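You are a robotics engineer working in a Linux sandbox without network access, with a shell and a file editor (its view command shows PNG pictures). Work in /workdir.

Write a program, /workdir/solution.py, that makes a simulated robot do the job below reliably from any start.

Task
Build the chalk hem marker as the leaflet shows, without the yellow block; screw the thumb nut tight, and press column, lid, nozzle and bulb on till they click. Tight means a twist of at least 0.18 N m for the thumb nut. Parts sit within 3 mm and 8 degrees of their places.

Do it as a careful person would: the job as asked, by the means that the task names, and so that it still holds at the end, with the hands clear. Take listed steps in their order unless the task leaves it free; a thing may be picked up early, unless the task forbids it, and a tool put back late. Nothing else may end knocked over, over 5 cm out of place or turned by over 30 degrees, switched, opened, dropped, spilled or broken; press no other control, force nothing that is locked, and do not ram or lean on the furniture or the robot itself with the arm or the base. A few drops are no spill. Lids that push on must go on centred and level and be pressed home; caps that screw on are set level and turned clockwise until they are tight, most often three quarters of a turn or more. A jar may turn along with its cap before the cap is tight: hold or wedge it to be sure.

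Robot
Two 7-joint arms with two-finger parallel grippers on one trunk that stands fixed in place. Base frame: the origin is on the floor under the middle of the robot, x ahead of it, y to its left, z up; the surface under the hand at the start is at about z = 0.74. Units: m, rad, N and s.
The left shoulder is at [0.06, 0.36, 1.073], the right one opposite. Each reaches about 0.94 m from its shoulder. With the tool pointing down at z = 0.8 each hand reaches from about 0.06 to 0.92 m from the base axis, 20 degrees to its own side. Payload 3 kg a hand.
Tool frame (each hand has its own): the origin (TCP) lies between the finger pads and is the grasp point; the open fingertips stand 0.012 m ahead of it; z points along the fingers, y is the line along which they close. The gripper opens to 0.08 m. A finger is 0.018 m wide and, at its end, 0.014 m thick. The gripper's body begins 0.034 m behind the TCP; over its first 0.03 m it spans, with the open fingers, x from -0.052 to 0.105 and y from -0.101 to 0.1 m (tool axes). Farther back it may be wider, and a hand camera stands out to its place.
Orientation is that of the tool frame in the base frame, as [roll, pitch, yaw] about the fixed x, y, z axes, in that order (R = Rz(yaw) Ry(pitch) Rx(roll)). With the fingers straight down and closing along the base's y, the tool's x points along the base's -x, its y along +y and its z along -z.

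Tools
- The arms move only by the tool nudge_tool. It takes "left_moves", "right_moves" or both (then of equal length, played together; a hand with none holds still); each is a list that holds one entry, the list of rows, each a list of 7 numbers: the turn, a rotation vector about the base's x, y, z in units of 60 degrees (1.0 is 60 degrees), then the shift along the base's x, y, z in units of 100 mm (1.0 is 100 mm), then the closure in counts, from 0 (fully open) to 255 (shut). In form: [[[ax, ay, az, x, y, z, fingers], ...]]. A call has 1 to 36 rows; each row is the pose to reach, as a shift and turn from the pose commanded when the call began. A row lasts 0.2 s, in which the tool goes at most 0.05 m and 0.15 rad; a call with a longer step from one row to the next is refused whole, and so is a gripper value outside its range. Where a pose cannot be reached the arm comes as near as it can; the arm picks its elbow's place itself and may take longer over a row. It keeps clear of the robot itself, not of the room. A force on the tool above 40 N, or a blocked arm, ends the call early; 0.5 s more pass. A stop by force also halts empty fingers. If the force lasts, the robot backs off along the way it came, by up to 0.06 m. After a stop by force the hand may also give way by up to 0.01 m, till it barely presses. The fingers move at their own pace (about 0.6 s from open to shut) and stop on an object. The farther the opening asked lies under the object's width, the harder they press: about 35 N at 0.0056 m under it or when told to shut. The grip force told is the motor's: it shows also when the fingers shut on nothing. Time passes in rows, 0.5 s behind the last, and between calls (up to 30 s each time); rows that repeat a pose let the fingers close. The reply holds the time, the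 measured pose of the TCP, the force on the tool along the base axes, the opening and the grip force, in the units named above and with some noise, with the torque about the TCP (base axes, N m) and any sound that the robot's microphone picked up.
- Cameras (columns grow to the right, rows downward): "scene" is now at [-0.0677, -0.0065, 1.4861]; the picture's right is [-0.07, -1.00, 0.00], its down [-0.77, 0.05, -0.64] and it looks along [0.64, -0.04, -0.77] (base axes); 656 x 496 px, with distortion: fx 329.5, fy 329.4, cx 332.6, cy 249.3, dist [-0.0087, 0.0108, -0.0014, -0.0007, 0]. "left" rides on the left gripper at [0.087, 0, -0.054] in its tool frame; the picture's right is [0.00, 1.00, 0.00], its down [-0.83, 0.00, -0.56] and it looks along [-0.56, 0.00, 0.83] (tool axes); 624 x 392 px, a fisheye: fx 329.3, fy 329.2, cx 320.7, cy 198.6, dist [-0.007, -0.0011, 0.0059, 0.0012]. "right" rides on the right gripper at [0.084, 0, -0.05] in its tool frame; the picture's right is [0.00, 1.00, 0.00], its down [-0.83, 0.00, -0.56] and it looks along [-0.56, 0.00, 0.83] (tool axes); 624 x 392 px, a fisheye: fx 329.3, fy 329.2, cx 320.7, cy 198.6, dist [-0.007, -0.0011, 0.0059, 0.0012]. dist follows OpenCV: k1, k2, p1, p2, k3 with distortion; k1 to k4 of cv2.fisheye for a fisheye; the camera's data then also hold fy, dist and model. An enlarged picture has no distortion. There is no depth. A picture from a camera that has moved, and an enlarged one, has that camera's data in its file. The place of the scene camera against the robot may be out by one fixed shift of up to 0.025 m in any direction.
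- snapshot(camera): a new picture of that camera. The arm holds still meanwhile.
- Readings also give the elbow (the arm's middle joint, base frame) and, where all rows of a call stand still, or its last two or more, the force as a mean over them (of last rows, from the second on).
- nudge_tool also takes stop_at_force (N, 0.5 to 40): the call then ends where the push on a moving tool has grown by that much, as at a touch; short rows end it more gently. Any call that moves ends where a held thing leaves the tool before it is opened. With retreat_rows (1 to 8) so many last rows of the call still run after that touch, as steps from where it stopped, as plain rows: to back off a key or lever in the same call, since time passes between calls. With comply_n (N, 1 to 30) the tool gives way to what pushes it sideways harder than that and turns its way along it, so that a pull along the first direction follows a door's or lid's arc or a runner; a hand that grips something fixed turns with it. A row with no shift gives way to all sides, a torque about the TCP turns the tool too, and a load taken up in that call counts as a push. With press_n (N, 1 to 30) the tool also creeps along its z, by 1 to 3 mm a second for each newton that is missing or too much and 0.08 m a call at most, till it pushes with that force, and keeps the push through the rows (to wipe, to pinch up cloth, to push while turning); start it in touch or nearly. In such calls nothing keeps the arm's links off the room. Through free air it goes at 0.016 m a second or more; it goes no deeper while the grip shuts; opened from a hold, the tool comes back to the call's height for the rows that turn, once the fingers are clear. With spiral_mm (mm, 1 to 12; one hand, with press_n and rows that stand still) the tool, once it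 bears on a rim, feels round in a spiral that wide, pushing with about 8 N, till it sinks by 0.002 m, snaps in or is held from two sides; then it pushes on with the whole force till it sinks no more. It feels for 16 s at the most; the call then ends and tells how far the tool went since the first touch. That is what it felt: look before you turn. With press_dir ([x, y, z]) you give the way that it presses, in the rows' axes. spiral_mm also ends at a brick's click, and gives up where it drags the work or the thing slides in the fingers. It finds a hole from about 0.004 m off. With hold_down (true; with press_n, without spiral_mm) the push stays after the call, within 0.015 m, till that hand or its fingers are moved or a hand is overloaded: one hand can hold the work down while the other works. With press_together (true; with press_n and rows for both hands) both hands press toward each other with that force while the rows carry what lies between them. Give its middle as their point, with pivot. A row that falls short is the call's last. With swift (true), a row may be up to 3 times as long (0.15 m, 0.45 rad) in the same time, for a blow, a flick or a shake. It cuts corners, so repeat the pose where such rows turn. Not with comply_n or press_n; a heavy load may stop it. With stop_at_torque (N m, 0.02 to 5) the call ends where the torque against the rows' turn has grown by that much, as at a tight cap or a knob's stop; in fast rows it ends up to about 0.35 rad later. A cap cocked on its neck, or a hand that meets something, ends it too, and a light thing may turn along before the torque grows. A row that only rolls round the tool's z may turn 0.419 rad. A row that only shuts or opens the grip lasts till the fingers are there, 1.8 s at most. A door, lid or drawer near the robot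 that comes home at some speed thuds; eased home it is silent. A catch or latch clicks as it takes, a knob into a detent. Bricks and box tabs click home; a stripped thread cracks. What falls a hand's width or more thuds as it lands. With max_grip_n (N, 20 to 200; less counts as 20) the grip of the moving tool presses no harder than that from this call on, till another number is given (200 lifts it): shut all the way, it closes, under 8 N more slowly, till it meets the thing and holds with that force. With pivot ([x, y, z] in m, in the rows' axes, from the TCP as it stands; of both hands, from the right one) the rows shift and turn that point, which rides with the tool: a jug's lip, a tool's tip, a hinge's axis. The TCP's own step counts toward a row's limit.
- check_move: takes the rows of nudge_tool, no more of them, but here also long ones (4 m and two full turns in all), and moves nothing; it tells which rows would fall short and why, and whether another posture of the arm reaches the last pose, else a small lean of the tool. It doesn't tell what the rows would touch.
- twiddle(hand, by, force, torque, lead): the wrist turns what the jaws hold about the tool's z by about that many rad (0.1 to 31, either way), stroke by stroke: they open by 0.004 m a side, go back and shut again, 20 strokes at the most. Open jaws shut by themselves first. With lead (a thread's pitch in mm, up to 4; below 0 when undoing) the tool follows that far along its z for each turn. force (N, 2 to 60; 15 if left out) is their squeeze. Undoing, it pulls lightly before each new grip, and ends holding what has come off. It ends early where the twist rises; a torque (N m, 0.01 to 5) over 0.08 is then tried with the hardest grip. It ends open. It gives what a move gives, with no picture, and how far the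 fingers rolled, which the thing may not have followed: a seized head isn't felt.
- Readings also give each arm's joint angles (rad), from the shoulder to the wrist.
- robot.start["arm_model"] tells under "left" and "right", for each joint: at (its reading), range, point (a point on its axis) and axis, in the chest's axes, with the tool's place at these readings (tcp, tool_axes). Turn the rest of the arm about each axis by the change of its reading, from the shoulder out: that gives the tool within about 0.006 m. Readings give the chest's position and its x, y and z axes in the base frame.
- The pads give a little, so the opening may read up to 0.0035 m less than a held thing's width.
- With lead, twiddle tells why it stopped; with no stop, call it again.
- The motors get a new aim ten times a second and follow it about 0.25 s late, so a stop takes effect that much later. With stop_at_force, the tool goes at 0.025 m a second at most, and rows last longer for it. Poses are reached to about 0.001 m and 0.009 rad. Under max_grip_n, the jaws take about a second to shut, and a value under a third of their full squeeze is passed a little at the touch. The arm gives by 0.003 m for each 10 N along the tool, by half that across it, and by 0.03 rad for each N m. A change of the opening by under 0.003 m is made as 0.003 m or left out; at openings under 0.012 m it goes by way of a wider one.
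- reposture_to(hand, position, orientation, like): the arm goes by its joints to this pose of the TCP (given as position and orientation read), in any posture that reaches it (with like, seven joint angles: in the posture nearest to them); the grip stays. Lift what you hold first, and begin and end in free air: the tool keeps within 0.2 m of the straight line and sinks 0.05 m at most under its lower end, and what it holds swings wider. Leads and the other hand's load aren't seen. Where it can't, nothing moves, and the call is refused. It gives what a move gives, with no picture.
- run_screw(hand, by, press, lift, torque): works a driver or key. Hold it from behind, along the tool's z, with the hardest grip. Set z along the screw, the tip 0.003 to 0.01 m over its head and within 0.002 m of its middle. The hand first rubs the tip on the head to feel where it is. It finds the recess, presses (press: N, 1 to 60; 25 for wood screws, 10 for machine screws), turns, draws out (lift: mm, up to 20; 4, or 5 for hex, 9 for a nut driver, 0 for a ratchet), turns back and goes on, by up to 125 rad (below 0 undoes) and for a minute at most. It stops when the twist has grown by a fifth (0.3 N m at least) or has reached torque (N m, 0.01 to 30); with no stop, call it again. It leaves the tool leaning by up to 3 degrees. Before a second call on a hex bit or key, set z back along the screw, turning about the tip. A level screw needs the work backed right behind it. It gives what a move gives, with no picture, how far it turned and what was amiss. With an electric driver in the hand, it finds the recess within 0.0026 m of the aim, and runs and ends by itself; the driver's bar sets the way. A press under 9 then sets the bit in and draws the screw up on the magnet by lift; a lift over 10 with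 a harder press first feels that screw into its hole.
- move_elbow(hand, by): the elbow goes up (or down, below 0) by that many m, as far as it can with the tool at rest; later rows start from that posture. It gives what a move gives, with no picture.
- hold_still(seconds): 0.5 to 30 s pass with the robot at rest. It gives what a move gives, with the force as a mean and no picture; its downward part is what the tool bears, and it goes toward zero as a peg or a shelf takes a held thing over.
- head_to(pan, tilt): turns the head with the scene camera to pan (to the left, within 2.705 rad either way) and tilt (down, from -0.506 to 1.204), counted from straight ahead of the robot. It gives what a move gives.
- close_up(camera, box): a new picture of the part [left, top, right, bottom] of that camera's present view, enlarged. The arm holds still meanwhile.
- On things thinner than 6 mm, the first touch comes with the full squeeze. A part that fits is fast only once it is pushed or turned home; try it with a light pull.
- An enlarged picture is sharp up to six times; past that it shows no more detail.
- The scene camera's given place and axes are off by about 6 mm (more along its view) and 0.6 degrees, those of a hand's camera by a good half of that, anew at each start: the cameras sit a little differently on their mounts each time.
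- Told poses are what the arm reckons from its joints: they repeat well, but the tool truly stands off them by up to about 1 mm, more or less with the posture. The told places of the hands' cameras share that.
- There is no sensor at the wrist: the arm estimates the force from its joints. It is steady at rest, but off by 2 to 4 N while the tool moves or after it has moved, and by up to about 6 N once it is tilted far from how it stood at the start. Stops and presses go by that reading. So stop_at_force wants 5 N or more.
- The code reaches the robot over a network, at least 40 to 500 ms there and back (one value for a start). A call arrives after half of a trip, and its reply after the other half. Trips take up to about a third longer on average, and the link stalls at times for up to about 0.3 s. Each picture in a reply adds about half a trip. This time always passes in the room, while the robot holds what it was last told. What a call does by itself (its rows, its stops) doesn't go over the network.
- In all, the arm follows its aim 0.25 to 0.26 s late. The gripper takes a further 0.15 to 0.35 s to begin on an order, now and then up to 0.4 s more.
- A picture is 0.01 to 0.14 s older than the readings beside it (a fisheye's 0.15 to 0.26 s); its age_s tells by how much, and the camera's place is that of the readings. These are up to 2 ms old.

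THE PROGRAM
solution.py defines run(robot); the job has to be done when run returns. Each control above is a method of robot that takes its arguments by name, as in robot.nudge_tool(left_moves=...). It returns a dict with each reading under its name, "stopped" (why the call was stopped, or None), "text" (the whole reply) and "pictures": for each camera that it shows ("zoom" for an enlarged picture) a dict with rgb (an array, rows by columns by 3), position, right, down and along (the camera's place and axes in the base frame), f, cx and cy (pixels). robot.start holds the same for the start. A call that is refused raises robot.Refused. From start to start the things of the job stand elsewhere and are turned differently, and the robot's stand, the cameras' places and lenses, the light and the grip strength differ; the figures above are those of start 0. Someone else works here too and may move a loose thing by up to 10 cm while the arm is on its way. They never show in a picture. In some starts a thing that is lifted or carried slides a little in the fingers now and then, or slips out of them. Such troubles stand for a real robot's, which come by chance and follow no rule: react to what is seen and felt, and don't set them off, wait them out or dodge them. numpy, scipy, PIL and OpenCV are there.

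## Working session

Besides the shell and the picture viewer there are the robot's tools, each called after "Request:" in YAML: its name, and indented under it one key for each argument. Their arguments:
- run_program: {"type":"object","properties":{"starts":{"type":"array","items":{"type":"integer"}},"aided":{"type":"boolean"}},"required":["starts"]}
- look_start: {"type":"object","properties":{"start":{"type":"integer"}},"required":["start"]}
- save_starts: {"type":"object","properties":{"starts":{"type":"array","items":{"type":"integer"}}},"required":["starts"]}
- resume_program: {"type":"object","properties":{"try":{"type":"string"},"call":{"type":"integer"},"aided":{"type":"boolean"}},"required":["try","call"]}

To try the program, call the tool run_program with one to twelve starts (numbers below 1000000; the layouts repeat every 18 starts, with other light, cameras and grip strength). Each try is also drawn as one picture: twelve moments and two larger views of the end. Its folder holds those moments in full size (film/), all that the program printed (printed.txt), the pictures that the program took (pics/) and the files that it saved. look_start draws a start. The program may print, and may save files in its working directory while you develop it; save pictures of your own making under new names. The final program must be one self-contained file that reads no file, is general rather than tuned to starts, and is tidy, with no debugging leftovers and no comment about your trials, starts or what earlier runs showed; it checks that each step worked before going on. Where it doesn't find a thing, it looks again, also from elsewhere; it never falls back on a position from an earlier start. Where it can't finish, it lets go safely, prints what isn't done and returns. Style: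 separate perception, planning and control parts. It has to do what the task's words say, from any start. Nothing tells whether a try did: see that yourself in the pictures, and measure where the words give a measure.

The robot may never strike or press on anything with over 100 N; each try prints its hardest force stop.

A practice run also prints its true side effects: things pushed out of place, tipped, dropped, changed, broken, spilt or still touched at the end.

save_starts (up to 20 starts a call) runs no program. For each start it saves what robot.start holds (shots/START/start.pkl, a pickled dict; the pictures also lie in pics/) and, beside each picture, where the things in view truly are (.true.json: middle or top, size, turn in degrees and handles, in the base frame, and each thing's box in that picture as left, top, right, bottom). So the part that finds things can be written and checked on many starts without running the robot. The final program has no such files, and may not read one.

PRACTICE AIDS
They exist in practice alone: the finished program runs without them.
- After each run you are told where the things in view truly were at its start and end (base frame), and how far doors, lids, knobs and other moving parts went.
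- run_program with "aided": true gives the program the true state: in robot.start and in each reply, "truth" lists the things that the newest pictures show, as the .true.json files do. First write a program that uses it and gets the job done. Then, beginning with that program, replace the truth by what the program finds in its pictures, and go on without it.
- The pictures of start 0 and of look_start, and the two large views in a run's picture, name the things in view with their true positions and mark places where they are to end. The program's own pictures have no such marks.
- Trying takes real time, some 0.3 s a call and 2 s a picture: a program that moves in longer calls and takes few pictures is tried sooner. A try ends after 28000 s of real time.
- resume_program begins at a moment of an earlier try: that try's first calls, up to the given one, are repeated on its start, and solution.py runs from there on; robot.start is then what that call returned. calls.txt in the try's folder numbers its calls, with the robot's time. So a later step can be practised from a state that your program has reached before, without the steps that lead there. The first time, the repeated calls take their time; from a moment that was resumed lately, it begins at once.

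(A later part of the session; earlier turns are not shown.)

```bash
cd /workdir && cat src/35_find.py
```

```text
# =============================================================================
# Perception: finding things
# =============================================================================

def mosaic(views):
    """One View of all that the first one shows, with the detail of the others (same camera pose)."""
    whole = copy.copy(views[0])
    scale = np.mean([view.f for view in views[1:]]) / whole.f
    whole.f, whole.centre, whole.size = whole.f * scale, whole.centre * scale, (whole.size * scale).astype(int)
    total, weights = 0, 0
    for k, view in enumerate(views):
        zoom = whole.f / view.f
        warp = np.c_[np.eye(2) * zoom, whole.centre - view.centre * zoom]
        inner = np.zeros(view.image.shape[:2], np.uint8)
        inner[2:-2, 2:-2] = 1
        weight = np.minimum(cv2.distanceTransform(inner, cv2.DIST_L1, 3), 20) * (1.0 if k else 1e-3) + (0 if k else 1e-6)
        weight = cv2.warpAffine(weight, warp, tuple(whole.size))[..., None] + 1e-9 * (k == 0)
        total = total + weight * cv2.warpAffine(view.image, warp, tuple(whole.size), borderMode=cv2.BORDER_REPLICATE)
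        weights = weights + weight
    whole.image = (total / weights).astype(np.float32)
    return whole


def without_lines(view, width):
    """The view without light lines thinner than so many pixels, such as the board's grid."""
    plain = copy.copy(view)
    plain.image = cv2.morphologyEx(view.image, cv2.MORPH_OPEN, np.ones((width, width)))
    return plain


def find_board(view):
    """The work board: a grey oblong on the lighter table. Gives its Fit."""
    cell = 0.005
    xs, ys = np.arange(0.1, 1.25, cell), np.arange(-0.85, 0.85, cell)
    grid = np.stack(np.broadcast_arrays(xs[:, None], ys, BOARD_TOP), -1)
    top = view.sample(view.project(grid))
    light = top.mean(2)
    table = np.median(top[light > np.percentile(light, 80)], 0)
    tint = top / table
    like = ramp(tint.mean(2), 0.9, 0.78) * ramp(tint.mean(2), 0.25, 0.4) * ramp(tint[..., 0] - tint[..., 2], 0.08, 0.03)
    offsets = np.stack(np.meshgrid(*[np.arange(-95, 96) * cell] * 2, indexing="ij"), -1)
    found = []
    for yaw in np.arange(-24, 25, 2) * DEG:
        beyond = (np.abs(offsets @ turn(yaw * Z)[:2, :2]) - BOARD_HALF).max(-1)
        kernel = np.where(np.abs(beyond) < 0.025, -np.sign(beyond), 0).astype(np.float32)
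        response = cv2.filter2D(like.astype(np.float32), -1, kernel)
        best = np.unravel_index(response.argmax(), response.shape)
        found.append((response[best], yaw, best))
    _, yaw, best = max(found)
    pose = frame(grid[best], turn(yaw * Z))
    view.grey = board_grey(view, World(pose))
    view = without_lines(view, 7)
    slack = [0.02] * 3 + [0.6 * DEG, 0.6 * DEG, 3 * DEG]
    return max((fit_pose(BOARD, shifted(pose, rise * ray), [view], slack, reach=0.015, prior=pose)
                for ray in [unit(view.camera[:3, 3] - pose[:3, 3])] for rise in (-0.025, 0, 0.025)),
               key=lambda fit: fit.support)


def board_grey(view, world):
    """The board's colour in a view, as a white balance for its camera."""
    spots = carry(world.board, [(x, y, 0) for x in np.linspace(-0.15, 0.15, 31) for y in np.linspace(-0.39, 0.39, 79)])
    pixels = view.project(spots)
    seen = view.inside(pixels) & ~hidden(view.camera[:3, 3], spots, world.bodies() + view.hand_bodies)
    return np.median(view.sample(pixels[seen][None])[0], 0) if seen.sum() > 30 else view.grey


def find_leaflet(view, world):
    """The leaflet's pose, by its print and then by the lines between its panels, and how well they show."""
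    light = view.image.mean(2)
    ink = np.minimum(cv2.morphologyEx(light, cv2.MORPH_BLACKHAT, np.ones((9, 9))) / light.clip(20), 0.15) / 0.15

    def best_pose(around, xs, ys, yaws, blur, inked, blank):
        poses = around @ np.array([frame((x, y, 0), rotation) for rotation in turn(yaws[:, None] * DEG * Z)
                                   for x in xs for y in ys])
        probes = carry(LEAFLET_SHEET, inked + blank)
        pixels = view.project(probes @ poses[:, :3, :3].transpose(0, 2, 1) + poses[:, None, :3, 3]).astype(np.float32)
        seen = cv2.remap(cv2.GaussianBlur(ink, (0, 0), blur), pixels[..., 0], pixels[..., 1], cv2.INTER_LINEAR)
        scores = seen[:, :len(inked)].mean(1) - seen[:, len(inked):].mean(1)
        return poses[scores.argmax()], scores.max()

    def lines(off):
        return [(0, y + off, z) for y in LEAFLET_COLUMNS for z in np.linspace(0.02, 0.27, 14)] \
            + [(0, y, z + off) for z in LEAFLET_ROWS for y in np.linspace(-0.195, 0.195, 22)]

    inside = [(0, y, z) for y in np.linspace(-0.2, 0.2, 16) for z in np.linspace(0.015, 0.29, 10)]
    around = [(0, y, z) for y in (-0.225, 0.225) for z in np.linspace(0.05, 0.29, 10)] \
        + [(0, y, 0.32) for y in np.linspace(-0.2, 0.2, 10)]
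    pose, _ = best_pose(shifted(world.board, -BOARD_THICKNESS * Z), np.arange(0.15, 0.42, 0.01),
                        np.arange(-0.3, 0.3, 0.01), np.arange(-28, 29, 4), 6, inside, around)
    steps = np.arange(-30, 31, 2) * MM
    return best_pose(pose, steps, steps, np.arange(-8, 8.1, 0.7), 1.2, lines(0), lines(5 * MM) + lines(-5 * MM))


@functools.lru_cache(None)
def attitudes(name):
    """The rotations in which a part can rest on a level top, in steps of yaw; upright ones first."""
    shape, symmetry = SHAPES[name], SYMMETRY[name]
    hull = ConvexHull(shape.corners)
    planes = hull.equations
    depth = -(planes[:, :3] @ shape.points.mean(0) + planes[:, 3])
    feet = shape.points.mean(0) + depth[:, None] * planes[:, :3]
    stable = np.flatnonzero((feet @ planes[:, :3].T + planes[:, 3]).max(1) < 1e-7)
    downs = [-Z]
    for down in planes[stable[np.argsort(depth[stable])], :3]:
        alike = spins(symmetry)[:, :3, :3] @ down
        if name in TWO_WAY_UP:
            alike = np.r_[alike, alike * (1, 1, -1)]
        if (alike @ np.array(downs).T).max() < np.cos(14 * DEG):
            downs.append(down)
    count = 4 * int(np.clip(shape.radius / (4 * MM), 5, 9))
    rotations = []
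    for down in downs:
        lay = turn(np.pi * X) if down[2] > 0.999 else swing(down, -Z)
        yaws = np.arange(count) * 2 * np.pi / count
        if abs(down[2]) > 0.999:
            yaws = yaws[:max(count // symmetry, 1)]
        rotations += [turn(yaw * Z) @ lay for yaw in yaws]
    return rotations


@dataclass
class Sighting:
    name: str
    pose: np.ndarray
    score: float
    worth: float    # the score with a bonus for explaining more of the picture

    @property
    def middle(self):
        return carry(self.pose, SHAPES[self.name].middle)


def rate(name, pose, view, others=()):
    """How well a picture bears out a part at a pose, from 0 to 1: by its edges, and by its colours."""
    shape = SHAPES[name]
    size = view.pixel_size(carry(pose, shape.middle))
    matches = Matches(shape, pose, view, others, max(3.0, 0.6 * MM / size))
    eye = view.camera[:3, 3]
    pick = np.flatnonzero((np.sum(shape.point_normals * unit(carry(inverse(pose), eye) - shape.points), 1) > 0.2)
                          & (shape.point_colours > 0))
    pick = pick[::len(pick) // 150 + 1]
    points = carry(pose, shape.points[pick] + 0.3 * MM * shape.point_normals[pick])
    pixels = view.project(points)
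    seen = view.inside(pixels) & ~hidden(eye, points, [(shape, pose), *others, *view.hand_bodies])
    if matches.count < 15 or seen.sum() < 0.15 * len(pick):
        return 0.0
    likeness = colour_likeness(view.sample(pixels[seen][None]) / view.grey)[0]
    fill = likeness[np.arange(seen.sum()), shape.point_colours[pick[seen]]].mean()
    line = matches.line
    beside = line.pixels + line.normals * max(2.5, 1.5 * MM / size)
    beside_points = eye + view.rays(beside) * (size * view.f + 0.25)
    free = line.rim & ~hidden(eye, beside_points, [(shape, pose), *others, *view.hand_bodies])
    spill = 0.0
    if free.any():
        likeness = colour_likeness(view.sample(beside[free][None]) / view.grey)[0]
        spill = likeness[:, COLOURS.index(MAIN_COLOUR[name])].mean() * (MAIN_COLOUR[name] != "cream")
    return float(matches.support(pose, max(1.0, 0.2 * MM / size)).mean() * np.sqrt(fill) * (1 - spill))


class Finder:
    """Looks for loose parts in one view: colour suggests places, templates poses, and fits decide."""

    CELL = 1.2 * MM     # the size of a pixel in the coarse search
    SLIDE = 14          # how many of them a template slides each way

    def __init__(self, view, world, focus):
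        self.view, self.world = view, world
        self.known = world.screens()
        self.zoom = min(view.pixel_size(focus) / self.CELL, 1.0)
        image = cv2.resize(view.image, None, fx=self.zoom, fy=self.zoom, interpolation=cv2.INTER_AREA)
        self.likeness = colour_likeness(image / view.grey)
        plain = cv2.morphologyEx(image, cv2.MORPH_OPEN, np.ones((3, 3))) / view.grey
        dx, dy = (cv2.Sobel(plain, -1, k, 1 - k, scale=0.125) for k in (1, 0))
        slopes = np.array([np.linalg.norm(dx * np.cos(a) + dy * np.sin(a), axis=2) for a in np.arange(8) * np.pi / 8])
        strongest = slopes.max(0)
        edges = (slopes / (strongest + 1e-6)) ** 4 * strongest / (strongest + 0.04) * (strongest > 0.012)
        edges = np.array([cv2.GaussianBlur(channel, (0, 0), 0.9) for channel in edges])
        self.maps = np.concatenate([edges, self.likeness.transpose(2, 0, 1)])
        self.open = self._open_ground()
        self.busy = cv2.dilate(((strongest > 0.04) & self.open).astype(np.uint8), np.ones((7, 7)))

    def _open_ground(self):
        """The pixels that show the table or a deck, and nothing else that is known already."""
        mask = np.zeros(self.likeness.shape[:2], np.uint8)
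        rows, columns = np.indices(mask.shape)
        ground = carry(inverse(self.world.board),
                       self.view.at_height(np.dstack([columns, rows]) / self.zoom, self.world.board[2, 3]))
        mask[(ground[..., 0] > -0.195) & (ground[..., 0] < 0.5) & (np.abs(ground[..., 1]) < 0.56)] = 1
        decks = [name for name in DECKS if "carriage" in self.world.poses]
        for shape, pose in self.world.bodies(decks) + self.view.hand_bodies:
            corners = carry(pose, shape.triangles)
            ahead = (carry(inverse(self.view.camera), corners)[..., 2] > 0.01).all(1)
            for triangle in (self.view.project(corners[ahead]) * self.zoom).round().astype(np.int32):
                cv2.fillConvexPoly(mask, triangle, 0)
        self.rim = cv2.dilate((np.abs(self.world.off_board(carry(self.world.board, ground)) - 0.002) < 0.006)
                              .astype(np.uint8), np.ones((3, 3))) > 0
        return cv2.erode(mask, np.ones((5, 5))) > 0

    def seeds(self, name, count):
        """Pixels about which the part's colour gathers."""
        shape, colour = SHAPES[name], COLOURS.index(MAIN_COLOUR[name])
        like = self.likeness[..., colour] * self.open
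        if MAIN_COLOUR[name] == "cream":
            like = like * self.busy * ~self.rim
        like = cv2.morphologyEx(like, cv2.MORPH_OPEN, np.ones((3, 3)))
        spread = np.clip(0.4 * shape.radius / self.CELL, 4, 14)
        mass = cv2.GaussianBlur(like, (0, 0), spread)
        side = 2 * int(2.2 * spread) + 1
        peaks = np.argwhere((mass == cv2.dilate(mass, np.ones((side, side)))) & (mass > 0.1))
        peaks = peaks[np.argsort(-mass[tuple(peaks.T)])][:count]
        return peaks[:, ::-1] / self.zoom

    def guesses(self, name, pixel):
        """Resting poses that put the part's colour at a pixel; at the board's edge also tipped over it."""
        shape, world = SHAPES[name], self.world
        tinted = shape.points[shape.point_colours == COLOURS.index(MAIN_COLOUR[name])].mean(0)
        for rotation in attitudes(name):
            height = (rotation @ tinted)[2] - (shape.corners @ rotation[2]).min()
            spot = self.view.at_height(pixel, world.board[2, 3] + height)
            tips = [np.eye(3)]
            if abs(world.off_board(spot)) < 0.7 * shape.radius + 5 * MM:
                local = carry(inverse(world.board), spot)[:2]
                axis = (np.abs(local) - BOARD_HALF).argmax()
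                hinge = np.cross(Z, world.board[:3, axis] * np.sign(local[axis]))
                most = np.arcsin(min(BOARD_THICKNESS / shape.radius, 0.5))
                tips += [turn(angle * hinge) for angle in np.arange(most, 6 * DEG, -14 * DEG)]
            for tip in tips:
                yield frame(spot - tip @ rotation @ tinted, tip @ rotation)
            for top, half in world.decks():
                spot = self.view.at_height(pixel, top[2, 3] + height)
                if np.all(np.abs(carry(inverse(top), spot)[:2]) < half):
                    yield frame(spot - rotation @ tinted, rotation)

    def grounded(self, name, pose):
        """The pose moved along the line of sight to where the part rests best, and how well it does."""
        ray = carry(pose, SHAPES[name].middle) - self.view.camera[:3, 3]
        lowest = carry(pose, SHAPES[name].corners)[:, 2].min() - self.world.board[2, 3]
        levels = np.r_[0, np.linspace(-BOARD_THICKNESS, 0, 4)[:-1],
                       [top[2, 3] - self.world.board[2, 3] for top, _ in self.world.decks()]]
        poses = [shifted(pose, (level - lowest) * ray / min(ray[2], -0.02)) for level in levels]
        poises = poise(name, poses, self.world)
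        best = (poises - 0.5 * np.abs(levels - lowest)).argmax()
        return poses[best], poises[best]

    def on_ray(self, pose, point, pixel):
        """The pose slid level till one of its points shows at a pixel."""
        now = carry(pose, point)
        return shifted(pose, self.view.at_height(pixel, now[2]) - now)

    def slid(self, name, pose, slide):
        """The best score of the part's template near a pose, and the pose where it has it."""
        shape, view = SHAPES[name], self.view
        line = outline(shape, pose, view, count=45)
        front = (shape.point_normals @ unit(carry(inverse(pose), view.camera[:3, 3])) > 0.2) & (shape.point_colours > 0)
        pick = np.flatnonzero(front)[::front.sum() // 30 + 1]
        if len(line.pixels) < 12:
            return 0.0, pose
        channels = np.r_[np.round(np.arctan2(line.normals[:, 1], line.normals[:, 0]) * 8 / np.pi).astype(int) % 8,
                         8 + shape.point_colours[pick]]
        pixels = np.r_[line.pixels, view.project(carry(pose, shape.points[pick]))]
        columns, rows = ((pixels + 0.5) * self.zoom - 0.5).round().astype(int).T
        shifts = np.arange(-slide, slide + 1)
        values = self.maps[channels[:, None, None], np.clip(rows[:, None] + shifts, 0, self.maps.shape[1] - 1)[..., None],
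                           np.clip(columns[:, None] + shifts, 0, self.maps.shape[2] - 1)[:, None]]
        weights = np.where(line.rim, 1.0, 0.5)
        scores = np.tensordot(weights / weights.sum(), values[:len(weights)], 1) * (0.2 + values[len(weights):].mean(0))
        row, column = np.unravel_index(scores.argmax(), scores.shape)
        pixel = view.project(carry(pose, shape.middle)) + shifts[[column, row]] / self.zoom
        return scores[row, column], self.on_ray(pose, shape.middle, pixel)

    def sighting(self, name, pixel):
        """The best Sighting of a part near a pixel."""
        shape, ranked = SHAPES[name], []
        slide = self.SLIDE + int(0.2 * shape.radius / self.CELL)
        for pose in self.guesses(name, pixel):
            score, pose = self.slid(name, pose, slide)
            ranked.append((score * usual(name, pose), pose))
        ranked = sorted(ranked, key=lambda entry: -entry[0])[:30]
        ranked = [(score, *self.grounded(name, pose)) for score, pose in ranked]
        ranked.sort(key=lambda entry: -entry[0] * entry[2])
        tried, found = [], []
        for score, pose, _ in ranked:
            if len(tried) == 6 or (tried and score < 0.6 * ranked[0][0]):
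                break
            if sum(angle_between(pose[:3, 2], other[:3, 2]) < 35 * DEG for other in tried) < (3 if found else 1):
                tried.append(pose)
                found.append(self.fitted(name, pose))
        return max(found, key=lambda sighting: sighting.worth)

    def fitted(self, name, pose):
        pose = fit_resting(name, pose, [self.view], self.world)
        score = rate(name, pose, self.view, self.known) * usual(name, pose) * poise(name, [pose], self.world)[0]
        return Sighting(name, pose, score, score * outline(SHAPES[name], pose, self.view, self.known).length ** 0.2)

    def again(self, name, pose):
        """The Sighting of a part that is thought to be near a pose."""
        return self.fitted(name, self.slid(name, pose, 8)[1])

    def search(self, names):
        """The best Sightings of the parts, no two in one place."""
        found = []
        for name in names:
            rivals = sum(MAIN_COLOUR[name] == MAIN_COLOUR[other] for other in SYMMETRY if other not in self.world.poses)
            found += [self.sighting(name, pixel) for pixel in self.seeds(name, rivals + 2)]
        chosen = {}
        for sighting in sorted(found, key=lambda s: -s.score):
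            if sighting.name not in chosen and sighting.score > SIGHTED and not any(
                    overlap(sighting, other) for other in chosen.values()):
                chosen[sighting.name] = sighting
        return chosen


SIGHTED, SURE = 0.35, 0.65      # scores from which a part counts as seen, and as seen well


def find_parts(view, world, names, focus):
    """Adds those of the parts that a view shows to the world: the large ones first, as they hide others."""
    sightings = {}
    large = [[name] for name in ("base", "column", "carriage") if name in names]
    for group in large + [[name for name in names if [name] not in large]]:
        for name, sighting in (Finder(view, world, focus).search(group) if group else {}).items():
            world.poses[name], sightings[name] = sighting.pose, sighting
            inside = world.off_board(sighting.middle) < -SHAPES[name].radius
            plain = inside and sighting.score > SURE and sighting.pose[2, 2] > 0.99 and lying_flat(name, sighting.pose, world) is not None
            (world.doubtful.discard if plain else world.doubtful.add)(name)
    return sightings


def locate(name, view, world):
    """The Sighting of a part in a view of its last known place, or None."""
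    finder = Finder(view, world.without([name]), world.middle(name))
    best = finder.again(name, world.poses[name])
    for other in finder.search([name]).values():
        if other.worth > best.worth * (1 if name in world.doubtful else 1.15):
            best = other
    return best if best.score > SIGHTED else None


def fit_freely(name, pose, view, world):
    """The Sighting of a part near a pose, with no thought of how it rests."""
    others = world.screens([name])
    fits = [fit_pose(SHAPES[name], pose, [view], [5 * MM] * 3 + [10 * DEG] * 3, others, reach) for reach in (2 * MM, 6 * MM)]
    score, pose = max(((rate(name, fit.pose, view, others), fit.pose) for fit in fits), key=lambda entry: entry[0])
    return Sighting(name, pose, score, score)


def anchored(pose, known, point, view, direction=Z):
    """A fitted pose, moved along the line of sight to one of its points till it agrees with a known one in a direction.

    A picture tells depth only by size, and that far less well than the place across it.
    """
    ray = unit(carry(pose, point) - view.camera[:3, 3])
    direction = ray if direction is None else direction
    miss, slope = direction @ (carry(known, point) - carry(pose, point)), direction @ ray
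    step = ray * miss * slope / (slope ** 2 + 0.1)
    return shifted(pose, step + direction * (miss - direction @ step))


def settled(name, pose):
    """The pose tipped into the nearest attitude in which the part can rest on a level top."""
    ups = np.array([rotation[2] for rotation in attitudes(name)]) @ spins(SYMMETRY[name])[:, :3, :3]
    ups = np.concatenate([ups, ups * (1, 1, -1)] if name in TWO_WAY_UP else [ups]).reshape(-1, 3)
    up = ups[(ups @ pose[2, :3]).argmax()]
    return turned(pose, swing(pose[:3, :3] @ up, Z), carry(pose, SHAPES[name].middle))


def lying_flat(name, pose, world):
    """The pose in which a part lies flat on the board or on the table, if it is close to this one; else None."""
    shape = SHAPES[name]
    rest = world.rested(shape, settled(name, pose))
    close = angle_between(rest[:3, 2], pose[:3, 2]) < 4 * DEG and abs((rest - pose)[2, 3]) < 3.5 * MM
    return rest if close and poise(name, [rest], world)[0] > 0.95 else None


def fit_held(name, hold, view, others):
    """Fits a part between the fingers, where it may have slid or swung. Gives a Fit in the tool's frame."""
    shape, tool = SHAPES[name], view.tool
    wobble = 5 * DEG if name == "bulb" else 1.5 * DEG
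    slack = [2 * MM, 0.7 * MM, 1.5 * MM, wobble, 5 * DEG, wobble]
    slips = [np.eye(4)] + [frame((x * MM, 0, z * MM), turn(swung * DEG * Y))
                           for x, z, swung in itertools.product((0, -5, 5), (0, 5), (0, -14, 14))][1:]
    best = Fit(tool @ hold)
    for slip in slips:
        fit = fit_pose(shape, tool @ slip @ hold, [view], slack, others, 3 * MM, axes=tool[:3, :3],
                       pivot=carry(inverse(hold), PAD_MIDDLE * Z))
        best = max(best, fit, key=lambda entry: entry.support)
        if best.support > SURE:
            break
    steady = anchored(best.pose, tool @ hold, np.zeros(3), view, None)
    slid = np.linalg.norm((steady - best.pose)[:3, 3]) > 2 * MM
    return replace(best, pose=inverse(tool) @ (best.pose if slid else steady))


def fit_built(name, pose, spot, view, others):
    """Fits a part of the marker, which keeps its height but may have been pushed; it is exact at the given spot."""
    point = carry(inverse(pose), spot)
    spin = 0.01 * DEG if SYMMETRY[name] == ROUND else 2 * DEG
    slack = [2 * MM, 2 * MM, 0.5 * MM, 0.4 * DEG, 0.4 * DEG, spin]
    fit = max((fit_pose(SHAPES[name], pose, [view], slack, others, reach, pivot=point) for reach in (2 * MM, 5 * MM)),
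              key=lambda fit: fit.support)
    found = anchored(fit.pose, pose, point, view)
    return replace(fit, pose=turned(found, swing(found[:3, 2], Z), carry(found, point)))


def fit_on_guide(step, seat, view, others):
    """The best Sighting of a part at any height along its guide."""
    slack = [2 * MM, 2 * MM, 2 * MM, 3 * DEG, 3 * DEG, 0.01 * DEG if step.symmetry == ROUND else 3 * DEG]
    poses = [fit_pose(SHAPES[step.name], shifted(seat, height * MM * Z), [view], slack, others, 3 * MM).pose
             for height in np.arange(0, step.entry + 3, 4)]
    score, pose = max(((rate(step.name, pose, view, others), pose) for pose in poses), key=lambda entry: entry[0])
    return Sighting(step.name, pose, score, score)


def calibrate_mount(views):
    """Where a hand's camera truly sits, from views of the open pads in the tool's frame. Gives a Fit of the mount."""
    told = views[0].mount
    fits = [fit_pose(OPEN_PADS, frame(depth * MM * told[:3, 2]), views, [0.006] * 6, reach=5 * MM,
                     prior=np.eye(4), pivot=told[:3, 3]) for depth in (-12, -6, 0, 6, 12)]
    best = max(fits, key=lambda fit: fit.support)
    return Fit(inverse(best.pose) @ told, best.support)


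def overlap(first, second):
    """Whether two Sightings claim the same room."""
    a, b = (carry(s.pose, SHAPES[s.name].points[::3]) for s in (first, second))
    return max(np.mean(cKDTree(p).query(q)[0] < 4 * MM) for p, q in ((a, b), (b, a))) > 0.25


def usual(name, pose):
    """A little less than 1 for a pose in which such a part is seldom found."""
    if name in ("nozzle", "bulb"):
        return 1.0 if abs(pose[2, 2]) < 0.5 or pose[2, 2] > 0.97 else 0.85
    return 1.0 if pose[2, 2] > 0.75 else 0.85


def poise(name, poses, world):
    """How well a part would rest at each pose, from 0.4 to 1: on the ground, and with its weight held."""
    shape, poses = SHAPES[name], np.array(poses)
    points = shape.probes @ poses[:, :3, :3].transpose(0, 2, 1)
    distances = world.over_ground(points + poses[:, None, :3, 3])
    gaps = distances.min(1)
    touching = distances < np.maximum(gaps, 0)[:, None] + 1.5 * MM
    arms = (points - (poses[:, :3, :3] @ shape.points.mean(0))[:, None])[..., :2] @ disc(1, 8).T
    overhang = -np.where(touching[..., None], arms, -1).max(1).min(1)
    return (1 - 0.4 * ramp(np.abs(gaps), 1 * MM, 6 * MM)) * (1 - 0.3 * ramp(overhang, 1.5 * MM, 6 * MM))


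def fit_resting(name, pose, views, world):
    """Fits a loose part near a pose; away from the board's edge it keeps close to that pose's lean."""
    shape = SHAPES[name]
    at_edge = abs(world.off_board(carry(pose, shape.middle))) < shape.radius
    tip = 8 * DEG if at_edge else 2 * DEG
    slack = [5 * MM, 5 * MM, 1.5 * MM if at_edge else 0.8 * MM, tip, tip, 12 * DEG]
    return fit_pose(shape, pose, views, slack, world.screens([name]), 2 * MM + 0.06 * shape.radius).pose
```

```bash
cd /workdir && cat src/50_arm.py src/55_route.py; cat dev/tail.py dev/ed.py
```

```text
# =============================================================================
# Planning: reach and clearance
# =============================================================================

class ArmModel:
    """Forward and inverse kinematics of one arm, for many poses at once."""

    REST = np.array([0.15, 0.1, 0.0, 2.0, 0.0, 1.1, 0.0])
    LOW = np.array([-1.9, -1.5, -1.4, 0.62, -1.9, -0.3])       # the postures that plans keep to
    HIGH = np.array([1.9, 1.55, 1.4, 2.98, 1.9, 2.9])

    def __init__(self, told, chest):
        self.zero = np.array(told["at"])
        self.roll_range = np.array(told["range"][6])
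        self.points = np.array(told["point"]) + chest
        self.axes = unit(np.array(told["axis"]))
        self.tool = frame(np.array(told["tcp"]) + chest, np.array(told["tool_axes"]).T)
        self.roll_sign = np.sign(self.axes[6] @ self.tool[:3, 2])
        self.shoulder = self.points[0]
        self.solved = {}
        self.shunned = []       # tool poses at which something went wrong

    def forward(self, joints):
        """Tool poses, and the points and axes of the joints, for rows of joint angles."""
        count = len(joints)
        rotation, shift = np.tile(np.eye(3), (count, 1, 1)), np.zeros((count, 3))
        points, axes = np.zeros((2, count, 7, 3))
        for k, (point, axis) in enumerate(zip(self.points, self.axes)):
            points[:, k], axes[:, k] = rotation @ point + shift, rotation @ axis
            angle = (joints[:, k] - self.zero[k])[:, None, None]
            cross = np.cross(np.eye(3), axis)
            rotation = rotation @ (np.eye(3) + np.sin(angle) * cross + (1 - np.cos(angle)) * cross @ cross)
            shift = points[:, k] - rotation @ point
        poses = np.tile(np.eye(4), (count, 1, 1))
        poses[:, :3, :3], poses[:, :3, 3] = rotation, shift
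        return poses @ self.tool, points, axes

    def solve(self, poses, seed=None, rounds=30):
        """Joint angles for tool poses, and how comfortably each is reached (below 0: not at all)."""
        poses = np.asarray(poses).reshape(-1, 4, 4)
        joints = np.tile(self.REST if seed is None else seed, (len(poses), 1))
        for k in range(rounds):
            reached, points, axes = self.forward(joints)
            error = np.c_[poses[:, :3, 3] - reached[:, :3, 3], 0.3 * np.cross(reached[:, :3, 2], poses[:, :3, 2])]
            jacobian = np.concatenate([np.cross(axes, reached[:, None, :3, 3] - points), 0.3 * axes], 2)[:, :6]
            jacobian[..., 3:] -= reached[:, None, :3, 2] * np.sum(jacobian[..., 3:] * reached[:, None, :3, 2], 2,
                                                                  keepdims=True)
            ease = (self.REST - joints)[:, :6] * [0.1, 0, 0.25, 0, 0.1, 0.05] * (k < rounds - 6)
            rest = error - np.einsum("njk,nj->nk", jacobian, ease)
            gram = jacobian.transpose(0, 2, 1) @ jacobian + 3e-4 * np.eye(6)
            step = ease + (jacobian @ np.linalg.solve(gram, rest[..., None]))[..., 0]
            step *= np.minimum(1, 0.4 / np.maximum(np.abs(step).max(1, keepdims=True), 1e-9))
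            joints[:, :6] = np.clip(joints[:, :6] + step, self.LOW - 0.1, self.HIGH + 0.1)
        reached = self.forward(joints)[0]
        local = reached[:, :3, :3].transpose(0, 2, 1) @ poses[:, :3, :3]
        roll = joints[:, 6] + self.roll_sign * np.arctan2(local[:, 1, 0], local[:, 0, 0])
        middle = self.roll_range.mean()
        joints[:, 6] = (roll - middle + np.pi) % (2 * np.pi) + middle - np.pi
        margins = np.c_[joints[:, :6] - self.LOW, self.HIGH - joints[:, :6],
                        np.ptp(self.roll_range) / 2 - 0.25 - np.abs(joints[:, 6] - middle)]
        missed = (np.linalg.norm(reached[:, :3, 3] - poses[:, :3, 3], axis=1) > 1 * MM) | (local[:, 2, 2] < 0.9999)
        return joints, np.where(missed, -1.0, margins.min(1))

    @staticmethod
    def cells(poses):
        """Keys that are equal for tool poses so close that one posture stands for all."""
        return np.c_[poses[:, :3, 3] / 0.015, poses[:, :3, 2] * 30, poses[:, :3, 0] * 30].round()

    def posture(self, pose):
        """Like solve, for one pose and only roughly."""
        key = tuple(self.cells(pose[None])[0])
        if key not in self.solved:
            self.solved[key] = [result[0] for result in self.solve(pose)]
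        return self.solved[key]

    def distrust(self, poses):
        """For each tool pose, how many of the shunned ones it is like."""
        return sum((np.linalg.norm(poses[:, :3, 3] - other[:3, 3], axis=1) < 0.02)
                   & (np.sum(poses[:, :3, :3] * other[:3, :3], (1, 2)) > 1 + 2 * np.cos(20 * DEG)) for other in self.shunned)

    def limb_balls(self, joints):
        """Centres of the LIMB_BALLS, for rows of joint angles."""
        _, points, axes = self.forward(np.reshape(joints, (-1, 7)))
        wrist, elbow = points[:, None, 5], points[:, None, 3]
        return wrist + LIMB_BALLS[:, :1] * (elbow - wrist) + LIMB_BALLS[:, 1:2] * axes[:, None, 5]


# Balls that hold the forearm: share of the way from the wrist to the elbow, shift along the wrist's axis, radius.
LIMB_BALLS = np.array([(0, aside, 0.06) for aside in (-0.08, -0.04, 0, 0.04, 0.08)]
                      + [(share, aside, 0.05) for share in (0.18, 0.36) for aside in (-0.07, 0, 0.07)]
                      + [(0.55, 0, 0.075), (1, 0, 0.1)])
OPEN = 0.08         # the widest opening of the fingers
FINGERTIP = 0.012   # how far their tips stand ahead of the TCP


CAMERA_TURN = turn(-34 * DEG * Y)
HAND_BODY = np.array([[(-20, -102, -60), (20, 102, -34)],         # palm
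                      [(-30, -102, -112), (30, 102, -60)],
                      [(-52, -18, -78), (-20, 18, -39)],          # box beside the palm
                      [(20, -8, -104), (56, 8, -78)],             # camera stalk
                      [(56, -8, -90), (86, 8, -62)],
                      [(-46, -90, -150), (46, 90, -100)],         # flange and wrist
                      [(-55, -55, -290), (55, 55, -150)]]) * MM
CAMERA_BOX = np.array([[(-13, -15, -28), (13, 15, 0)]]) * MM      # along the camera's axes, from its lens
CAMERA_PLACE = frame((0.085, 0, -0.052), CAMERA_TURN)


def finger_boxes(gap):
    """The fingers as boxes in the tool frame (lowest and highest corners); the first two are the tips."""
    half = gap / 2 / MM
    finger = np.array([[(-9, half, -7), (9, half + 14.5, 12)],
                       [(-10, half + 7, -16), (10, half + 22, -7)],
                       [(-10.5, half + 12, -34), (10.5, half + 26.5, -16)]])
    mirrored = finger.copy()
    mirrored[:, :, 1] = -finger[:, ::-1, 1]
    return np.stack([finger, mirrored], 1).reshape(-1, 2, 3) * MM


def box_distances(boxes, points):
    """For each box, its distance to the nearest of the points (0 if one is inside)."""
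    if not len(points):
        return np.full(len(boxes), 1.0)
    boxes, points = boxes.astype(np.float32), points.astype(np.float32)
    outside = np.maximum(np.maximum(boxes[:, None, 0] - points, points - boxes[:, None, 1]), 0)
    return np.sqrt(np.einsum("bpk,bpk->bp", outside, outside).min(1))


def box_corners(boxes):
    picks = np.array(list(itertools.product((0, 1), repeat=3)))
    return boxes[:, picks, np.arange(3)]


class Obstacles:
    """The surfaces that a hand must keep clear of."""

    def __init__(self, world, without=(), extra=()):
        self.world = world
        bodies = world.bodies(without) + list(extra)
        clouds = [carry(pose, shape.points) for shape, pose in bodies] + [carry(world.board, BOARD_RIM)]
        self.points = np.concatenate(clouds)
        self.tree = cKDTree(self.points)

    def _distances(self, boxes, pose, points):
        corners = carry(pose, box_corners(boxes))
        above = self.world.in_the_open(corners).min(1)
        local = carry(inverse(pose), points)
        near = np.all((local > boxes[:, 0].min(0) - 0.04) & (local < boxes[:, 1].max(0) + 0.04), 1)
        return np.minimum(np.minimum(above, 0.04), box_distances(boxes, local[near]))

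    def room(self, tool, gap, cargo=None):
        """Clearances, up to 4 cm: of the fingers, of the rest of the hand, and of a (shape, hold) cargo."""
        points = self.points[np.linalg.norm(self.points - carry(tool, (0, 0, -0.06)), axis=1) < 0.3]
        fingers = self._distances(finger_boxes(gap), tool, points).min()
        body = min(self._distances(HAND_BODY, tool, points).min(),
                   self._distances(CAMERA_BOX, tool @ CAMERA_PLACE, points).min())
        if cargo is None:
            return fingers, body, 0.04
        shape, hold = cargo
        box = np.array([[shape.corners.min(0), shape.corners.max(0)]])
        return fingers, body, self._distances(box, tool @ hold, points).min()

    def limb_room(self, model, joints):
        """The least clearance of the forearm in rows of joint angles."""
        balls = model.limb_balls(joints)
        nearest = self.tree.query(balls, distance_upper_bound=0.2)[0]
        return (np.minimum(nearest, self.world.in_the_open(balls)) - LIMB_BALLS[:, 2]).min()


# =============================================================================
# Planning: routes and viewpoints
# =============================================================================

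DOWN = np.diag([-1.0, 1.0, -1.0])     # the tool pointing down, its camera toward the robot
ROW_SHIFT, ROW_TURN = 0.045, 0.14     # the longest steps of a row
CARRY_SHIFT = 0.032                   # and with a part in the hand


def between(start, goal, shares, roll=None):
    """Poses on the straight way from start to goal; roll is the turn about the tool's z on the way."""
    lean = turn_vector(swing(start[:3, 2], goal[:3, 2]))
    if roll is None:
        roll = short_roll(start, goal)
    return [frame(start[:3, 3] + s * (goal[:3, 3] - start[:3, 3]), turn(s * lean) @ start[:3, :3] @ turn(s * roll * Z))
            for s in shares]


def short_roll(start, goal):
    rest = (swing(start[:3, 2], goal[:3, 2]) @ start[:3, :3]).T @ goal[:3, :3]
    return np.arctan2(rest[1, 0], rest[0, 0])


def straight(start, goal, step=ROW_SHIFT):
    """Rows from start to goal."""
    angle = np.hypot(angle_between(start[:3, 2], goal[:3, 2]), short_roll(start, goal))
    rows = int(np.ceil(max(np.linalg.norm(goal[:3, 3] - start[:3, 3]) / step, angle / ROW_TURN - 0.03, 1e-6)))
    return between(start, goal, np.arange(1, rows + 1) / rows)


def eased(start, rows):
    """The rows with the first and the last at half speed."""
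    first = between(start, rows[0], [0.5]) + rows
    return first[:-1] + between(first[-2], first[-1], [0.5, 1])


def plan_route(model, joints, start, goal, obstacles, gap, cargo=None):
    """Rows that take the tool up, across and down to the goal clear of everything, or None.

    A part is carried slowly and no higher than need be, so that it would not fall far.
    """
    bearings = [np.arctan2(*(pose[:2, 3] - model.shoulder[:2])[::-1]) for pose in (start, goal)]
    wanted = model.roll_sign * (model.solve(goal)[0][0, 6] - joints[6]) - (bearings[1] - bearings[0])
    roll = short_roll(start, goal)
    roll += 2 * np.pi * np.round((wanted - roll) / (2 * np.pi))
    angle = np.hypot(roll, angle_between(start[:3, 2], goal[:3, 2]))
    distance = np.linalg.norm((goal - start)[:2, 3])
    ends = min(min(obstacles.room(pose, gap, cargo)) for pose in (start, goal))
    margin = min(0.018 if cargo else 0.028, max(0.8 * ends, 0.3 * (distance + 0.1 * angle)))
    step, lowest = CARRY_SHIFT if cargo else ROW_SHIFT, min(start[2, 3], goal[2, 3])

    def clear(pose, least):
        return min(obstacles.room(pose, gap, cargo)) >= least

    def lifted(pose, height):
        return shifted(pose, (height - pose[2, 3]) * Z)

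    def righted(pose, share):
        return turned(pose, turn(share * turn_vector(swing(pose[:3, 2], unit(0.15 * X - Z)))), pose[:3, 3])

    for detour, rise, righting in ((0, 0, 0), (0, 0, 1), (0, 0.05, 1), (0.4, 0, 0), (0.4, 0.08, 1), (0.7, 0.15, 1)):
        bow = detour * (np.r_[model.shoulder[:2] + (0.42, 0), 0] - (start + goal)[:3, 3] / 2) * (1, 1, 0)
        length = distance + np.pi * np.linalg.norm(bow)
        shares = np.linspace(0, 1, int(np.ceil(max(length / (0.8 * step), angle / ROW_TURN, 1))) + 1)
        track = [righted(shifted(pose, swell * bow), righting * min(1.5 * swell, 1))
                 for swell, pose in zip(np.sin(np.pi * shares), between(start, goal, shares, roll))]
        levels = [(lowest if cargo else pose[2, 3]) + rise + np.arange(0, 0.3, 0.01) for pose in track]
        floors = np.array([next((z for z in heights if clear(lifted(pose, z), margin)), heights[-1])
                           for pose, heights in zip(track, levels)])
        floors[[0, -1]] = np.maximum(floors[[0, -1]], (start[2, 3], goal[2, 3]))
        heights = (floors - (1.2 if cargo else 0.6) * max(length, 0.1 * angle) * np.abs(shares[:, None] - shares)).max(1)
        corners = [start] + [lifted(pose, z) for pose, z in zip(track, heights)] + [goal]
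        rows = [row for a, b in zip(corners, corners[1:]) if not np.allclose(a, b, atol=1e-4) for row in straight(a, b, step)]
        rows = eased(start, rows or [goal])
        if all(clear(row, min(0.7 * ends, 4 * MM)) for row in rows):
            solved, comfort = model.solve(rows)
            if comfort.min() > -0.1 and obstacles.limb_room(model, solved) > 8 * MM:
                return rows
    return None


def plan_view(model, mount, tool, target, distance, obstacles, bodies, gap, avoid=(), slant=34 * DEG, margin=0.025):
    """A tool pose from which the hand's camera sees the target, or None.

    The view is about slant off the vertical, and comes from another side than the directions to avoid.
    """
    poses, costs = [], []
    for yaw, pitch, stretch in itertools.product(np.arange(0, 360, 20) * DEG, np.array([-25, -12, 0, 12, 25]) * DEG,
                                                 (1.0, 1.3, 1.7)):
        rotation = turn(yaw * Z) @ turn(pitch * Y) @ DOWN
        along = rotation @ mount[:3, 2]
        pose = frame(target - distance * stretch * along - rotation @ mount[:3, 3], rotation)
        crowding = sum(ramp(angle_between(along, other), 50 * DEG, 0) for other in avoid)
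        way = np.linalg.norm(pose[:3, 3] - tool[:3, 3]) + 0.1 * abs(short_roll(tool, pose))
        poses.append(pose)
        costs.append(way + 0.5 * abs(angle_between(along, -Z) - slant) + 0.6 * (stretch - 1) + 1.5 * crowding)
    joints, comfort = model.solve(poses)
    for k in np.argsort(np.array(costs) + 0.8 * ramp(comfort, 0.6, 0.1) + model.distrust(np.array(poses))):
        if comfort[k] < 0.1 or min(*obstacles.room(poses[k], gap), obstacles.limb_room(model, joints[k])) < margin:
            continue
        if not hidden(carry(poses[k], mount[:3, 3]), target[None], bodies)[0]:
            return poses[k]
    return None


def plan_sight(model, mount, hover, spots, obstacles, bodies, gap, cargo):
    """The pose near a hovering one from which the hand's camera best sees some spots, past what the hand holds."""
    back, side = unit(np.cross(Z, hover[:3, 1])), hover[:3, 1]
    options = []
    for x, y, z in itertools.product((12, 30, 55, 0), (0, 30, -30, 60, -60), (0, 20)):
        shift = (x * back + y * side + z * Z) * MM
        pose = shifted(hover, shift)
        camera = pose @ mount
        local = carry(inverse(camera), spots)
        unseen = hidden(camera[:3, 3], spots, bodies + hand_bodies(pose, gap) + [(cargo[0], pose @ cargo[1])]) \
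            | np.any(np.abs(local[:, :2]) > local[:, 2:] * (1.1, 0.75), 1)
        options.append((np.linalg.norm(shift - 8 * MM * back) + 0.15 * unseen.mean(), pose))
    for _, pose in sorted(options, key=lambda option: option[0]):
        if min(obstacles.room(pose, gap, cargo)) > 4 * MM and model.posture(pose)[1] > 0:
            return pose
    return hover


def plan_upright(model, tool, position, obstacles, gap):
    """A pose with the fingers straight down at a position, rolled like the tool as far as there is room; or None."""
    poses = np.array([frame(position, turn(yaw * DEG * Z) @ DOWN) for yaw in range(0, 360, 15)])
    comfort = model.solve(poses)[1]
    for k in np.argsort([abs(short_roll(tool, pose)) for pose in poses] + 3 * ramp(comfort, 0.3, 0)):
        if comfort[k] > 0 and min(obstacles.room(poses[k], gap)) > 1 * MM:
            return poses[k]
    return None




# ---- development only ----
import pickle as _pickle, time as _time, traceback as _tb
class _Recorder:
    def __init__(s, robot):
        s._r=robot; s.start=robot.start; s.Refused=robot.Refused; s.log=[]; s.base=0; s.t0=_time.time()
    def __getattr__(s,name):
        f=getattr(s._r,name)
        def g(**k):
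            try: r=f(**k)
            except s.Refused as e:
                s.log.append((name,k,str(e))); raise
            q=dict(r); q['pictures']={c:{a:b for a,b in p.items() if a!='rgb'} for c,p in r.get('pictures',{}).items()}
            s.log.append((name,k,q))
            if r.get('clock',0)>_CAP: raise SystemError('time cap')
            return r
        return g
_run=run
_CAP=1150
TRIES=5
def run(robot):
    rec=_Recorder(robot)
    globals()['REC']=rec
    try: _run(rec)
    finally:
        _pickle.dump((rec.start,rec.log),open('log.pkl','wb'))
        print('real %.0f s, cpu %.0f s'%(_time.time()-rec.t0,_time.process_time()))
_N=[0]
def NOTE(*a):
    with open('notes.txt','a') as f: print('[%d]'%(len(REC.log)+REC.base),*a,file=f)
def DELTA(a,b):
    return 'd%s r%s'%(' '.join('%.1f'%v for v in (b-a)[:3,3]*1e3),' '.join('%.1f'%v for v in turn_vector(b[:3,:3]@a[:3,:3].T)/DEG))
def EXTRA(r): return {k:(v[:70] if isinstance(v,str) and k=='stopped' and 'force on the tool changed' in v else v) for k,v in r.items() if not k.startswith(('left_','right_','chest','head','pictures','text','clock','truth','stopped in','left joints','right joints')) and v is not None}
SOUND=EXTRA
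def DRAW(view,bodies,label):
    im=np.ascontiguousarray(np.clip(view.image*1.2,0,255).astype(np.uint8))
    for i,(sh,T) in enumerate(bodies):
        if len(sh.edge_ends)<3 or sh is SHAPES['leaflet'] or not view.inside(view.project(carry(T,sh.probes))).any(): continue
        l=outline(sh,T,view,[b for j,b in enumerate(bodies) if j!=i],count=150)
        for q,r in zip(l.pixels,l.rim): cv2.circle(im,(int(q[0]*16),int(q[1]*16)),16,(0,255,0) if r else (255,0,255),-1,cv2.LINE_AA,4)
    im=np.ascontiguousarray(im[::-1,::-1]); cv2.putText(im,label,(5,28),0,.9,(255,255,0),2,cv2.LINE_AA)
    cv2.imwrite('d%03d_%d.jpg'%(len(REC.log)+REC.base,_N[0]),im[...,::-1]); _N[0]+=1
_do=Job.do
def _do_marked(self,step):
    r=self.rig
    st=dict(start=r.link.robot.start,readings={k:v for k,v in r.link.readings.items() if k!='pictures'},board=r.world.board,poses=r.world.poses,built=r.world.built,doubtful=r.world.doubtful,scene=(r.scene.mount,r.scene.grey),
        arms={h:(a.camera.mount,a.camera.grey,a.aim,a.opening) for h,a in r.arms.items()},call=len(REC.log)+REC.base)
    if step.name in r.world.built: return
    if 1:
        _pickle.dump(st,open('cp_%s.pkl'%step.name.split()[0],'wb')); NOTE('=====',step.name,'t=%.0f'%r.link.readings['clock'])
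    _do(self,step)
Job.do=_do_marked
def _RESUME_HOOK(job,st): pass
np.set_printoptions(legacy='1.25',suppress=True)
def sub(path, old, new, count=1):
    path='/workdir/src/'+path if '/' not in path else path
    s=open(path).read()
    assert old in s, (path, old[:60])
    open(path,'w').write(s.replace(old,new,count))
def cut(path, a, b, new):
    path='/workdir/src/'+path if '/' not in path else path
    s=open(path).read()
    i=s.index(a); j=s.index(b,i) if b else len(s)
    open(path,'w').write(s[:i]+new+s[j:])
```

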